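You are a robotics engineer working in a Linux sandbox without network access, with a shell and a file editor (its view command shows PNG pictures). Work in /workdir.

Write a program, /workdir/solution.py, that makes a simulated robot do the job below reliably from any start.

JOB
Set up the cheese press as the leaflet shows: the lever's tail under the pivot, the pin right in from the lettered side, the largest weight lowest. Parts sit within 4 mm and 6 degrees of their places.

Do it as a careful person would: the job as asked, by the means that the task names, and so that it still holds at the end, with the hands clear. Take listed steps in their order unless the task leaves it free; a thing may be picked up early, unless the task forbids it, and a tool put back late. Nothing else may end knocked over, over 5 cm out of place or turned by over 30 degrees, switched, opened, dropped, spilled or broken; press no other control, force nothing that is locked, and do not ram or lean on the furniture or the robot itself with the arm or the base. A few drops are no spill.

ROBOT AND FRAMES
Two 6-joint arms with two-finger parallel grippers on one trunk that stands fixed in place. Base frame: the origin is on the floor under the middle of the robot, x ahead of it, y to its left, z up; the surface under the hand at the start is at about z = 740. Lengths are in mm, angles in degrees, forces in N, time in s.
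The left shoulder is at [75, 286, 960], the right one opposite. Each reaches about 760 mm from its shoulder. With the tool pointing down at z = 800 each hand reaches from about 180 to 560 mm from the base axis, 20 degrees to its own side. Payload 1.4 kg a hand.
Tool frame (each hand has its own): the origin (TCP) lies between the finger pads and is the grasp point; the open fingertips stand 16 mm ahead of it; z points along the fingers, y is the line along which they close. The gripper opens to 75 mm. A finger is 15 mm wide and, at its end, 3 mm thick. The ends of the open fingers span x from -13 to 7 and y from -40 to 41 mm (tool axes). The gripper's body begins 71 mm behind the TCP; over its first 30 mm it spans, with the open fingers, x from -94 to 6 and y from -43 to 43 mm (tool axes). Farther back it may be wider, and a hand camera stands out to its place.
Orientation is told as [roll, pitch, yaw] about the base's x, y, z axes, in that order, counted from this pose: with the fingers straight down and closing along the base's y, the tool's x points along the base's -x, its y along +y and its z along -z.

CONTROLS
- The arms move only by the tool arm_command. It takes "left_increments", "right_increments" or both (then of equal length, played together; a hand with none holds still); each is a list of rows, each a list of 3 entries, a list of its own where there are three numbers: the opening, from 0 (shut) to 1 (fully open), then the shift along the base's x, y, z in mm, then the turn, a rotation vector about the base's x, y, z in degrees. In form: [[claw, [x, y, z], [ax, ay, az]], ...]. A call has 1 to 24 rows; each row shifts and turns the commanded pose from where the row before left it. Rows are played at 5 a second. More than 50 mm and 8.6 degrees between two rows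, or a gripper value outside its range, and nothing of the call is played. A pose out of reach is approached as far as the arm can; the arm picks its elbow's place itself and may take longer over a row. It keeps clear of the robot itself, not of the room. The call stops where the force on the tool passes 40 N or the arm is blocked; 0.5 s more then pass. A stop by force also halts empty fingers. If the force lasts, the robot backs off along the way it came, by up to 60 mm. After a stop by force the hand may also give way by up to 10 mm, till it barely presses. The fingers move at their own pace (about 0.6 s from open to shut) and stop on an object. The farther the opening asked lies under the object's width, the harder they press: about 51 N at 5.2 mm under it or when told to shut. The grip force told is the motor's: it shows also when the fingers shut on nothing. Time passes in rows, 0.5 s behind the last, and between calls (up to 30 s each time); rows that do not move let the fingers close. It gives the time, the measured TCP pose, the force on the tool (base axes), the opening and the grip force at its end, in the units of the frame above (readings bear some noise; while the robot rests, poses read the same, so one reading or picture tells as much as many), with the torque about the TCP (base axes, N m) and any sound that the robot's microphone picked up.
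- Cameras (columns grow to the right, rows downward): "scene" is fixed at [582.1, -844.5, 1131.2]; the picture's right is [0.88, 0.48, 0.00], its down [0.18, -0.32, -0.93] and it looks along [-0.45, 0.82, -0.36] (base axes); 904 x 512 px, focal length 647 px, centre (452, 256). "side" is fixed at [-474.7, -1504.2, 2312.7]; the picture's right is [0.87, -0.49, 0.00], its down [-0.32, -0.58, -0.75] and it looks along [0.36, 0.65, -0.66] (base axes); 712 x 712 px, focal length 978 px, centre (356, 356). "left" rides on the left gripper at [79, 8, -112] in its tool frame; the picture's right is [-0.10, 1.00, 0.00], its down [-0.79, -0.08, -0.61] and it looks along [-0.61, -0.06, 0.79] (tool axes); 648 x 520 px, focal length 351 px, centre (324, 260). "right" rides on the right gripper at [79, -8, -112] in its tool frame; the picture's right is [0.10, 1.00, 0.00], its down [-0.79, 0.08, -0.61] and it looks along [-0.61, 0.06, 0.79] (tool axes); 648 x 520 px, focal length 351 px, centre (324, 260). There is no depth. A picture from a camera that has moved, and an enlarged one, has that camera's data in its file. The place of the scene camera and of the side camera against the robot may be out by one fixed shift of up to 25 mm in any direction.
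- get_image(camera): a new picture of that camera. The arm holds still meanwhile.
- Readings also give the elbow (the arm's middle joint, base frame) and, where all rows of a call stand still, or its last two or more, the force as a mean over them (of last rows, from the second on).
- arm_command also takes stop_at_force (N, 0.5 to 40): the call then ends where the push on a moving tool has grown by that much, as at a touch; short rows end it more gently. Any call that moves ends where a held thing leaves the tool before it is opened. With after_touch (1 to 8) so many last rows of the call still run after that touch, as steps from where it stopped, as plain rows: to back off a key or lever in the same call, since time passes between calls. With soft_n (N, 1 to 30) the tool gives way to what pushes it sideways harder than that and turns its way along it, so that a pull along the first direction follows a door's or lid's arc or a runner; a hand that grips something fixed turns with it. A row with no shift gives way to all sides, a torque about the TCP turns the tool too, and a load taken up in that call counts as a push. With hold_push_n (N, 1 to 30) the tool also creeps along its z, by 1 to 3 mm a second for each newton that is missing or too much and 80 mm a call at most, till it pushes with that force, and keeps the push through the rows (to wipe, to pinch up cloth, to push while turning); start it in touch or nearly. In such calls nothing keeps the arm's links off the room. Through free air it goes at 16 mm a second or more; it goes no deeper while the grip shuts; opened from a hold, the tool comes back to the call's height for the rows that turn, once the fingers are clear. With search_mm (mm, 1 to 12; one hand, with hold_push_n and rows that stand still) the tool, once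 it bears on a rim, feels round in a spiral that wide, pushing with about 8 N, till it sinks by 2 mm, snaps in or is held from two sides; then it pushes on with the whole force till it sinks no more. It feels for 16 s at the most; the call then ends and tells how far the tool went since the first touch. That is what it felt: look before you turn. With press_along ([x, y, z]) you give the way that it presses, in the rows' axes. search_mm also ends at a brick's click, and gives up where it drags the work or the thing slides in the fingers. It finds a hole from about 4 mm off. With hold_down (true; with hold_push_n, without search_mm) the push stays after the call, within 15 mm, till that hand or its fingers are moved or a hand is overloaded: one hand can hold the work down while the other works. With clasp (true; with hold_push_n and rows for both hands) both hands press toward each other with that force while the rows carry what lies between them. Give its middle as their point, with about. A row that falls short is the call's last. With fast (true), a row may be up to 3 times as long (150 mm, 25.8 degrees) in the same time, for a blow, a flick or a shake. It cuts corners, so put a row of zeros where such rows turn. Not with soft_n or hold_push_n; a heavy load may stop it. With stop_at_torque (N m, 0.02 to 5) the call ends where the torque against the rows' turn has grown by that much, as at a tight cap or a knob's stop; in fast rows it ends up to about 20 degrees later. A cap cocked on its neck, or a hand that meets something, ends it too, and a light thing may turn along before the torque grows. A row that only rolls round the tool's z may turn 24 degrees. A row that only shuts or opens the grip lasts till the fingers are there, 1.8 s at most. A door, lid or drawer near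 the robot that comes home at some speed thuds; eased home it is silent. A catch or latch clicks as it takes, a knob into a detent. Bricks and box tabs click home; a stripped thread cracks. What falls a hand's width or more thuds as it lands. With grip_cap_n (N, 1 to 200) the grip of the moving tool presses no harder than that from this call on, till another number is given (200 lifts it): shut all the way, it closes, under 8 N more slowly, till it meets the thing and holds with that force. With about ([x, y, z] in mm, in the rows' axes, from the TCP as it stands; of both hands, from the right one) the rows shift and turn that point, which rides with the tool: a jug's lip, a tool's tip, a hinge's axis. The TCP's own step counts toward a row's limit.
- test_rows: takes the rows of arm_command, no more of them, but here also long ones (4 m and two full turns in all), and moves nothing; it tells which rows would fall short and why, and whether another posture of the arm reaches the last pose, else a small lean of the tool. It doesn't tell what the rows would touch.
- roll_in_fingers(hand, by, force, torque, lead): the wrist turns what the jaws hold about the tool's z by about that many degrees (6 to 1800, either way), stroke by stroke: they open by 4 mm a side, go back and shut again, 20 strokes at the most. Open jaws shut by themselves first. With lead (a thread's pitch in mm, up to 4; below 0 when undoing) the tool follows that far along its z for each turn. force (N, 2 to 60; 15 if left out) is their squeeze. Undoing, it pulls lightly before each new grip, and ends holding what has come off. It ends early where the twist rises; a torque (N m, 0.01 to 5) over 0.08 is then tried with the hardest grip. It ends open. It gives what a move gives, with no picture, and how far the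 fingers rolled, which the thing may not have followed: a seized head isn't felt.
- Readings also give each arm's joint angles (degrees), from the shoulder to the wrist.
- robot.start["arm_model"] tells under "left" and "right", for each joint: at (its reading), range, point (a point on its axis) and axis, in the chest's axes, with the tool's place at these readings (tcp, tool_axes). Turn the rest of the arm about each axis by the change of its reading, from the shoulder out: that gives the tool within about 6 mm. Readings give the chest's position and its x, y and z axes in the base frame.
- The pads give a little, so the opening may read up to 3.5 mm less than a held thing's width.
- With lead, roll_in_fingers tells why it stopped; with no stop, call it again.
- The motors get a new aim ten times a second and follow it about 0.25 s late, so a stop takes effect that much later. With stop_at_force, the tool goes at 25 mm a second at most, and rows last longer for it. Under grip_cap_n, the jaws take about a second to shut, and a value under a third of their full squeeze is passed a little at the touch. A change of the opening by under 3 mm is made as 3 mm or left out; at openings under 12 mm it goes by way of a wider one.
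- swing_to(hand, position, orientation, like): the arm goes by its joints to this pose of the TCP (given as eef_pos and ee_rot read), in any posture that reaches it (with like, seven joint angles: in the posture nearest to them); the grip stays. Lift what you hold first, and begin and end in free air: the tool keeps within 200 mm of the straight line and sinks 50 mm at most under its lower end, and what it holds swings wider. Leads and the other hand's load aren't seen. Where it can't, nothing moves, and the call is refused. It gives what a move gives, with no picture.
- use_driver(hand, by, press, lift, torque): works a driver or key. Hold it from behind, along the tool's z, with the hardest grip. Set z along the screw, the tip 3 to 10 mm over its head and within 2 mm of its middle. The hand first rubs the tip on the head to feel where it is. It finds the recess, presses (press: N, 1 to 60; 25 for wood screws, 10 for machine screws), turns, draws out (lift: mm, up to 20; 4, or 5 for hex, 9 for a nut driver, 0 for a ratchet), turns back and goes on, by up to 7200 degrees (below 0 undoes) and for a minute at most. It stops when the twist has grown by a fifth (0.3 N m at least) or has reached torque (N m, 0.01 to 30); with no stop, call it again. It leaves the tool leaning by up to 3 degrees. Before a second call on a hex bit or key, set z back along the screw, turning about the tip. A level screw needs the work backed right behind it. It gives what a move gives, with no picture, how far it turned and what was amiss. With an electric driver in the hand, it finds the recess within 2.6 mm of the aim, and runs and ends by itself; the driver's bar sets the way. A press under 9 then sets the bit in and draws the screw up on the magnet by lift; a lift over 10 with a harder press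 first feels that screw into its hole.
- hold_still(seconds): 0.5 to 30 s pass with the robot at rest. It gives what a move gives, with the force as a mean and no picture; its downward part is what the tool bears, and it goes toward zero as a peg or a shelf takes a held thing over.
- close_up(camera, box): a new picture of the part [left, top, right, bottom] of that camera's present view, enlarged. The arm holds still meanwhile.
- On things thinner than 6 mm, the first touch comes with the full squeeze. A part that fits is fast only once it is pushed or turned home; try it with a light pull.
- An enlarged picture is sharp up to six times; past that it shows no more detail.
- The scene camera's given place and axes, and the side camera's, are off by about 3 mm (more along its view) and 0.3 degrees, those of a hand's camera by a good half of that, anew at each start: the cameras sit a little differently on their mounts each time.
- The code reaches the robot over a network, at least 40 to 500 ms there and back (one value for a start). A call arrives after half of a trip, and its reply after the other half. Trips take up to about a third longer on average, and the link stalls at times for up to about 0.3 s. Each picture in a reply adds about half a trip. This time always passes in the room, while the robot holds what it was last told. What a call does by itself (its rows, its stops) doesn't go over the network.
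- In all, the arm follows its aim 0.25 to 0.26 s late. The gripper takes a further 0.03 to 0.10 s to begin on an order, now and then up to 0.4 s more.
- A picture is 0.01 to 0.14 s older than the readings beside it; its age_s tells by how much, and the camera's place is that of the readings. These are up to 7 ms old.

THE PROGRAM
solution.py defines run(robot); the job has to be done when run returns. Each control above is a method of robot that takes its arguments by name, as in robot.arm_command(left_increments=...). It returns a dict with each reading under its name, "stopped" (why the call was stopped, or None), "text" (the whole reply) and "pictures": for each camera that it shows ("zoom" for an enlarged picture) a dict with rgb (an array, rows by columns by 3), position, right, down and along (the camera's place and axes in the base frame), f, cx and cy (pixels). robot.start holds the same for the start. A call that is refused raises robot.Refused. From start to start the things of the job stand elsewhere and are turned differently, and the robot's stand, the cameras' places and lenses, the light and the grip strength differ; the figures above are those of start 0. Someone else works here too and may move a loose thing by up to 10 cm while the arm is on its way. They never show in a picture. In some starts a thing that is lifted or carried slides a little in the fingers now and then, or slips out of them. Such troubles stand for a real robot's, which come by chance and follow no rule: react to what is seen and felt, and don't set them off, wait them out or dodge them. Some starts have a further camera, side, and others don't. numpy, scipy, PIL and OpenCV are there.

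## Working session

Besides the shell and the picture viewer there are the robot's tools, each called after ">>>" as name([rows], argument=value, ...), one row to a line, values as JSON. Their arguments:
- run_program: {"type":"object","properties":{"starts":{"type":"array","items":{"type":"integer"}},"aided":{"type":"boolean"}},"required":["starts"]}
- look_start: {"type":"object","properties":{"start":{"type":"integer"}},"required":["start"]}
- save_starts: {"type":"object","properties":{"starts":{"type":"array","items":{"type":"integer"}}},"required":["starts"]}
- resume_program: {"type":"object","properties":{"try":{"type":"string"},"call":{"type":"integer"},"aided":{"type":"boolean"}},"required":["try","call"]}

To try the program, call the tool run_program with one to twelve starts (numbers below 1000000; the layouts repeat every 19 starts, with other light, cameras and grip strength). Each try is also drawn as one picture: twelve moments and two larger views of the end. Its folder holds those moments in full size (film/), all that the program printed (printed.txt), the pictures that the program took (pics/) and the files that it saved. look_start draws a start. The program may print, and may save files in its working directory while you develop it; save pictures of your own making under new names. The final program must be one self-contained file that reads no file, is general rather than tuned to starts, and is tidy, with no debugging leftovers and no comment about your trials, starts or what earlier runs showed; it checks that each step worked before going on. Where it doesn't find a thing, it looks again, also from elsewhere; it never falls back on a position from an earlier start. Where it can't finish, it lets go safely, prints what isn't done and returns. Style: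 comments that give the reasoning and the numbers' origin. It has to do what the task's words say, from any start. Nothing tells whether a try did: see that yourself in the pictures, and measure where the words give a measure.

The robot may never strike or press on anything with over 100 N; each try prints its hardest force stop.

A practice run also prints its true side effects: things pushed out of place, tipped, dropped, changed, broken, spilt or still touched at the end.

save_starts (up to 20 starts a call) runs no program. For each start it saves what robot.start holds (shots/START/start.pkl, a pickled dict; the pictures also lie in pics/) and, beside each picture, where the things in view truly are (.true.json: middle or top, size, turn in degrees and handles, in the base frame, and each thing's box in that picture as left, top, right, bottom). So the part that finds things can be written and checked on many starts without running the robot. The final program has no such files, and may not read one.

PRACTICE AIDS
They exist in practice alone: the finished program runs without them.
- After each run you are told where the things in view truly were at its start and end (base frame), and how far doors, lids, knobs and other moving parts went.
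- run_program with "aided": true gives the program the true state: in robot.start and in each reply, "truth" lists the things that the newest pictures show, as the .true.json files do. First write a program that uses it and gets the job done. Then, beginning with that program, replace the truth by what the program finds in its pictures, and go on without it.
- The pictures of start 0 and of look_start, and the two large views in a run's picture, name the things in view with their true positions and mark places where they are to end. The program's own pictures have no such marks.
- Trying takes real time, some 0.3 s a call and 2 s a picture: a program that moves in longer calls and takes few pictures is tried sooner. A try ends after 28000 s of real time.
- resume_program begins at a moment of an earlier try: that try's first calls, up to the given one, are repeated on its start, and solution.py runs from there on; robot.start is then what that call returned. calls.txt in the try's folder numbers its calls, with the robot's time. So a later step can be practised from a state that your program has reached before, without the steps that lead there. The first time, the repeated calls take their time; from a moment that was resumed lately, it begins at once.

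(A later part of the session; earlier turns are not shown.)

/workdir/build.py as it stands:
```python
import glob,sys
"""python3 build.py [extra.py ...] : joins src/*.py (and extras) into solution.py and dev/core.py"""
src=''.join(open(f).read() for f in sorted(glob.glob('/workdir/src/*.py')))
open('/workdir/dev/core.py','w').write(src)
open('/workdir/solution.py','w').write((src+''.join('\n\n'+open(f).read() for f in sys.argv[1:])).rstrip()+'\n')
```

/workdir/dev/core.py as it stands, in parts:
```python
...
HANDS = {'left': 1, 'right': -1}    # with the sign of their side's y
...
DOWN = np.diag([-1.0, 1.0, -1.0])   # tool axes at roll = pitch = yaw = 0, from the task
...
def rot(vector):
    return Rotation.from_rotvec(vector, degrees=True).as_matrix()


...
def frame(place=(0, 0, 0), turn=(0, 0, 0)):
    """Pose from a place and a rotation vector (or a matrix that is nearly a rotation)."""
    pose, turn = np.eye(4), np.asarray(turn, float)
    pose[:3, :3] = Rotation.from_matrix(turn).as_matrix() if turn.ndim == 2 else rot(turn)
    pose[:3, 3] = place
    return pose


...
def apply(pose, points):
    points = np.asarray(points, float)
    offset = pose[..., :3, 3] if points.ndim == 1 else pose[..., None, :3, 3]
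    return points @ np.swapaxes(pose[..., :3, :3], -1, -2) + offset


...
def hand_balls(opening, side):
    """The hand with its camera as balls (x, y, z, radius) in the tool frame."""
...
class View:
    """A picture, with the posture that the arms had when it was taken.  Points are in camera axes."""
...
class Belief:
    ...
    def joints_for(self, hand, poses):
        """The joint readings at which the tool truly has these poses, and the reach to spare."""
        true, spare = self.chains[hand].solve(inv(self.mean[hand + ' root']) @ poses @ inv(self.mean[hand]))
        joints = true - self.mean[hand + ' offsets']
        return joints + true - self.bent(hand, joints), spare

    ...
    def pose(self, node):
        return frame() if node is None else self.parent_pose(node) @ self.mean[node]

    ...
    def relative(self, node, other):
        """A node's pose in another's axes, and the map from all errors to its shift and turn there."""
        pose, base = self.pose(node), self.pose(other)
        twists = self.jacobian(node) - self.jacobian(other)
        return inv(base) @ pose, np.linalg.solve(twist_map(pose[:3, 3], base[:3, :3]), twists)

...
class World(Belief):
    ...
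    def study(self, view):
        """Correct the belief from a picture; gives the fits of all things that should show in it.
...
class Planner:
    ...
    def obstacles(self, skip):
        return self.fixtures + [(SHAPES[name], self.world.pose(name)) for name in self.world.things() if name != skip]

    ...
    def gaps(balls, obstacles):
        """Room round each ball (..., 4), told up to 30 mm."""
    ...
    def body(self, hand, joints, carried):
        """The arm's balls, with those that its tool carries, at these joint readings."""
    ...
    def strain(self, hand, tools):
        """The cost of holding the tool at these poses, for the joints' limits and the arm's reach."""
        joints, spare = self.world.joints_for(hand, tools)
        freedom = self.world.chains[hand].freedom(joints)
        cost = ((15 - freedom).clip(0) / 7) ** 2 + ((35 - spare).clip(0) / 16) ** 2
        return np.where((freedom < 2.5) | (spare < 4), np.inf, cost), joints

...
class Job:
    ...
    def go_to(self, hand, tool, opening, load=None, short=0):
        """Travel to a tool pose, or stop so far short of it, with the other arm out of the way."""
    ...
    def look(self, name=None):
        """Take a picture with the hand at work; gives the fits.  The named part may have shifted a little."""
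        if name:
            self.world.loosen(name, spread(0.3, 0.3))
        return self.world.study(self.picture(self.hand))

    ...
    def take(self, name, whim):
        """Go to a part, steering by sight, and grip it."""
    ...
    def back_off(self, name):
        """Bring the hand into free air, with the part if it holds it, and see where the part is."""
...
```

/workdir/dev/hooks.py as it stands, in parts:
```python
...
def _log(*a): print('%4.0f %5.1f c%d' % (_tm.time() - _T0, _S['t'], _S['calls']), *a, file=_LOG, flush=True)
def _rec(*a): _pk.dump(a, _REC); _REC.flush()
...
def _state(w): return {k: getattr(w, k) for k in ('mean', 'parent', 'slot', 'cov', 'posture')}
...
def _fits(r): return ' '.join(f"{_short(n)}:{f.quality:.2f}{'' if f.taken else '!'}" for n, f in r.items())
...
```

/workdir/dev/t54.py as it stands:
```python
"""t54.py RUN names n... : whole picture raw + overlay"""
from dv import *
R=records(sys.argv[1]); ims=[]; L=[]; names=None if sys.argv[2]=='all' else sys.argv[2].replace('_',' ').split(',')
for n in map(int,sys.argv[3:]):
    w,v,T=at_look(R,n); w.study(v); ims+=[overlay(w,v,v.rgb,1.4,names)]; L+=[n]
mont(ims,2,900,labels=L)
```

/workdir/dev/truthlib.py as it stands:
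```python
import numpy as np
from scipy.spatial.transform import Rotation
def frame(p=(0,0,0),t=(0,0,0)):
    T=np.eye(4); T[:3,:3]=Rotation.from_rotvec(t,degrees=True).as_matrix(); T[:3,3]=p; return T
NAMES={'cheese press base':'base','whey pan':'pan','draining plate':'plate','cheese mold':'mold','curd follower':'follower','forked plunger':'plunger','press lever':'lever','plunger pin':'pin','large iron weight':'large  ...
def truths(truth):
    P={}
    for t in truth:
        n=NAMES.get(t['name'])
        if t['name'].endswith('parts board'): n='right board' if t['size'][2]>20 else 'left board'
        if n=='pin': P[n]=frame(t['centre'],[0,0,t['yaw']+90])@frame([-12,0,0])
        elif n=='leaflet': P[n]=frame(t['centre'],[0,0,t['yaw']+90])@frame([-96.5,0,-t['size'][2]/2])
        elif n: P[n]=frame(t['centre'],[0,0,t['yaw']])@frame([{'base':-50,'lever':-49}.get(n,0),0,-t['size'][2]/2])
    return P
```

View /workdir/m.png

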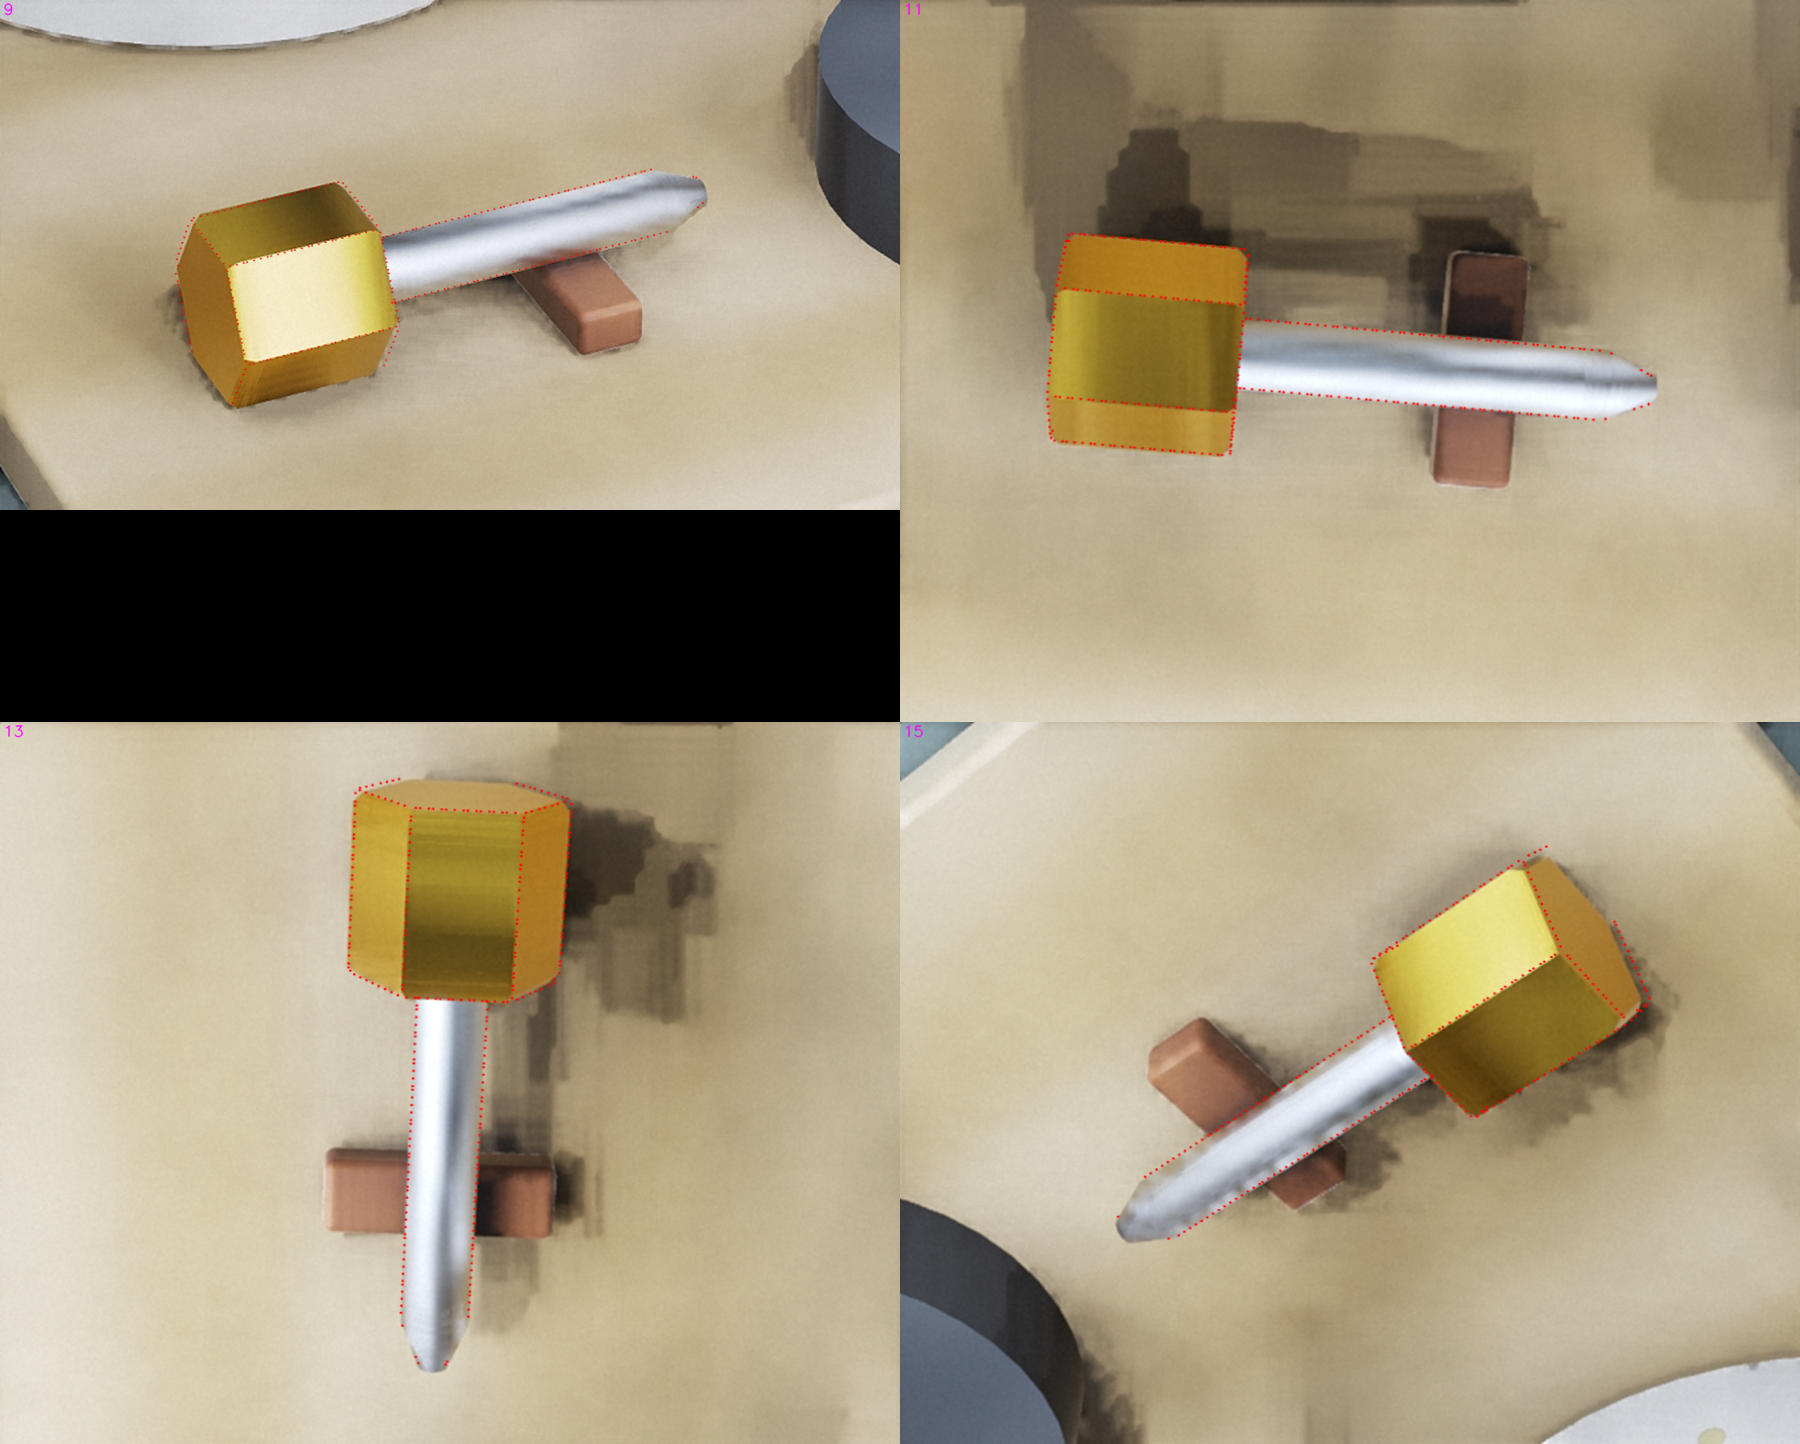

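```bash
cd /workdir/dev; export OMP_NUM_THREADS=1; cat > exp5.py <<'EOF'
def _go(job):
    w=job.world; r=job.robot
    def zoom(cam,name,half,point):
        p=r.start['pictures'][cam]; m=apply(w.relative(name,cam+' camera')[0],point); c=m[:2]*p['f']/m[2]+[p['cx'],p['cy']]; size=np.array(p['rgb'].shape[1::-1]); h=size/size[0]*half*p['f']/m[2]
        c=np.clip(c,h,size-h); _rec('state',_S['n']+1,_state(w),()); rep=r.close_up(camera=cam,box=np.r_[c-h,c+h].round().astype(int).tolist())
        _log('zoom',_S['n'],cam,_fits(w.study(View(cam,rep['pictures']['zoom'],w.posture))))
    def visit(hand,name,point,half,views,dist=235):
      for yaw,lean in views:
        R=rot(yaw*Z)@rot(-lean*Y)@DOWN; cam=w.mean[hand+' camera']; tool=frame(apply(w.pose(name),point)-R@apply(cam,[0,0,dist]),R)
        if not np.isfinite(job.planner.strain(hand,tool)[0]) or job.planner.gaps(job.planner.body(hand,w.joints_for(hand,tool)[0],hand_balls(75,HANDS[hand])),job.planner.obstacles(None)).min()<12: _log('skip',name,yaw,lean); continue
        try: job.go_to(hand,tool,75)
        except Failure: continue
        job.look(); zoom(hand,name,half,point)
    visit('left','lever',[-85,0,20],45,[(0,-30),(-80,0)])
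    visit('left','lever',[170,0,60],55,[(0,10)])
    visit('left','base',[-85,0,175],45,[(0,-10),(-60,0),(-90,-20)])
    visit('right','plunger',[0,0,60],45,[(0,0),(60,0),(20,-30)])
    visit('right','large weight',[0,0,14],45,[(0,0)])
    job.take('pin',whim=0); zoom('right','pin',45,[12,0,0]); job.back_off('pin'); zoom('right','pin',45,[12,0,0]); zoom('scene','pin',70,[12,0,0])
EOF
cd ..; python3 build.py dev/hooks.py dev/exp5.py
```

```text
(no output)
```

>>> resume_program(try="017_start9", call=24)

```text
start 9: the program ran to its end; ended at 108 s after 34 calls; force stops 0; side effects: press pin is still touched; picture: runs/019_start9/film.png
truly, at the start (base frame, mm): cheese press base middle [430.0, -45.0, 832.0], turned -87.0 degrees; whey pan middle [322.0, 238.0, 759.0], turned -91.0 degrees; draining plate middle [477.0, 236.0, 760.0], turned -91.0 degrees; cheese mold middle [320.0, -310.0, 784.0], turned -90.0 degrees; curd follower middle [435.0, -305.0, 768.0], turned -90.0 degrees; forked plunger middle [528.0, -335.0, 788.0], turned 19.0 degrees; press lever middle [398.0, 352.0, 787.0], turned -1.0 degrees; plunger pin middle [307.0, -417.0, 759.0], turned -90.0 degrees; large iron weight middle [385.0, -417.0, 757.0], turned -90.0 degrees; medium iron weight middle [457.0, -404.0, 757.0], turned 77.0 degrees; small iron weight middle [528.0, -413.0, 757.0], turned -94.0 degrees; cheese press parts board middle [398.0, 267.0, 749.0], turned -91.0 degrees; cheese press parts board middle [405.0, -355.0, 752.0], turned -90.0 degrees
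truly, at the end (base frame, mm): cheese press base middle [430.0, -45.0, 832.0], turned -87.0 degrees; whey pan middle [322.0, 238.0, 759.0], turned -91.0 degrees; draining plate middle [477.0, 236.0, 760.0], turned -91.0 degrees; cheese mold middle [320.0, -310.0, 784.0], turned -90.0 degrees; curd follower middle [435.0, -305.0, 768.0], turned -90.0 degrees; forked plunger middle [528.0, -335.0, 788.0], turned 19.0 degrees; press lever middle [398.0, 352.0, 787.0], turned -1.0 degrees; plunger pin middle [307.0, -417.0, 804.0], turned -90.0 degrees; large iron weight middle [385.0, -417.0, 757.0], turned -90.0 degrees; medium iron weight middle [457.0, -404.0, 757.0], turned 77.0 degrees; small iron weight middle [528.0, -413.0, 757.0], turned -94.0 degrees; cheese press parts board middle [405.0, -355.0, 752.0], turned -90.0 degrees; cheese press parts board middle [398.0, 267.0, 749.0], turned -91.0 degrees; blue t-shirt middle [585.0, -616.0, 768.0], its own corners (two of the hem, then the upper outer ends) [[522.0, -598.0, 742.0], [551.0, -685.0, 742.0], [581.0, -712.0, 741.0], [541.0, -534.0, 741.0]], the middle of its top edge [685.0, -637.0, 742.0], 20% lying open
```

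```bash
cd /workdir/dev; export OMP_NUM_THREADS=1; grep "zoom\|skip\|CRASH" ../runs/019_start9/log.txt | cut -c1-120; N=$(grep zoom ../runs/019_start9/log.txt | awk '{print $5}'); sed -i 's/mont(ims,2,900/mont(ims,2 if len(ims)<5 else 3,900 if len(ims)<5 else 648/; s/v.rgb,1.4,names/v.rgb,1.4 if len(sys.argv)<8 else 1,names/' t54.py; python3 t54.py 019_start9 all $N && echo ok
```

```text
   9  56.0 c28 zoom 10 left leftB:0.78 lever:0.85!
  17  63.5 c32 zoom 12 left leftB:0.89 lever:0.58 pan:0.77
  26  71.2 c36 zoom 14 left lever:0.77 leftB:0.90
  26  71.2 c36 skip base 0 -10
  26  71.2 c36 skip base -60 0
  26  71.2 c36 skip base -90 -20
  35  79.6 c40 zoom 16 right plung:0.72 holde:0.87 rightB:0.92 leafl:0.80
  43  85.4 c43 zoom 18 right plung:0.55 holde:0.76 leafl:0.62 rightB:0.94
  43  85.4 c43 skip plunger 20 -30
  50  91.2 c46 zoom 20 right large:0.83 mediu:0.85
  66 102.8 c54 zoom 24 right pin:0.71 large:0.90
  77 107.1 c57 zoom 26 right pin:0.71 large:0.85 rightB:0.88 mold:0.95
  79 107.1 c58 zoom 27 scene large:0.80 follo:0.66 mold:0.82 pin:0.66 rightB:0.75
ok
```

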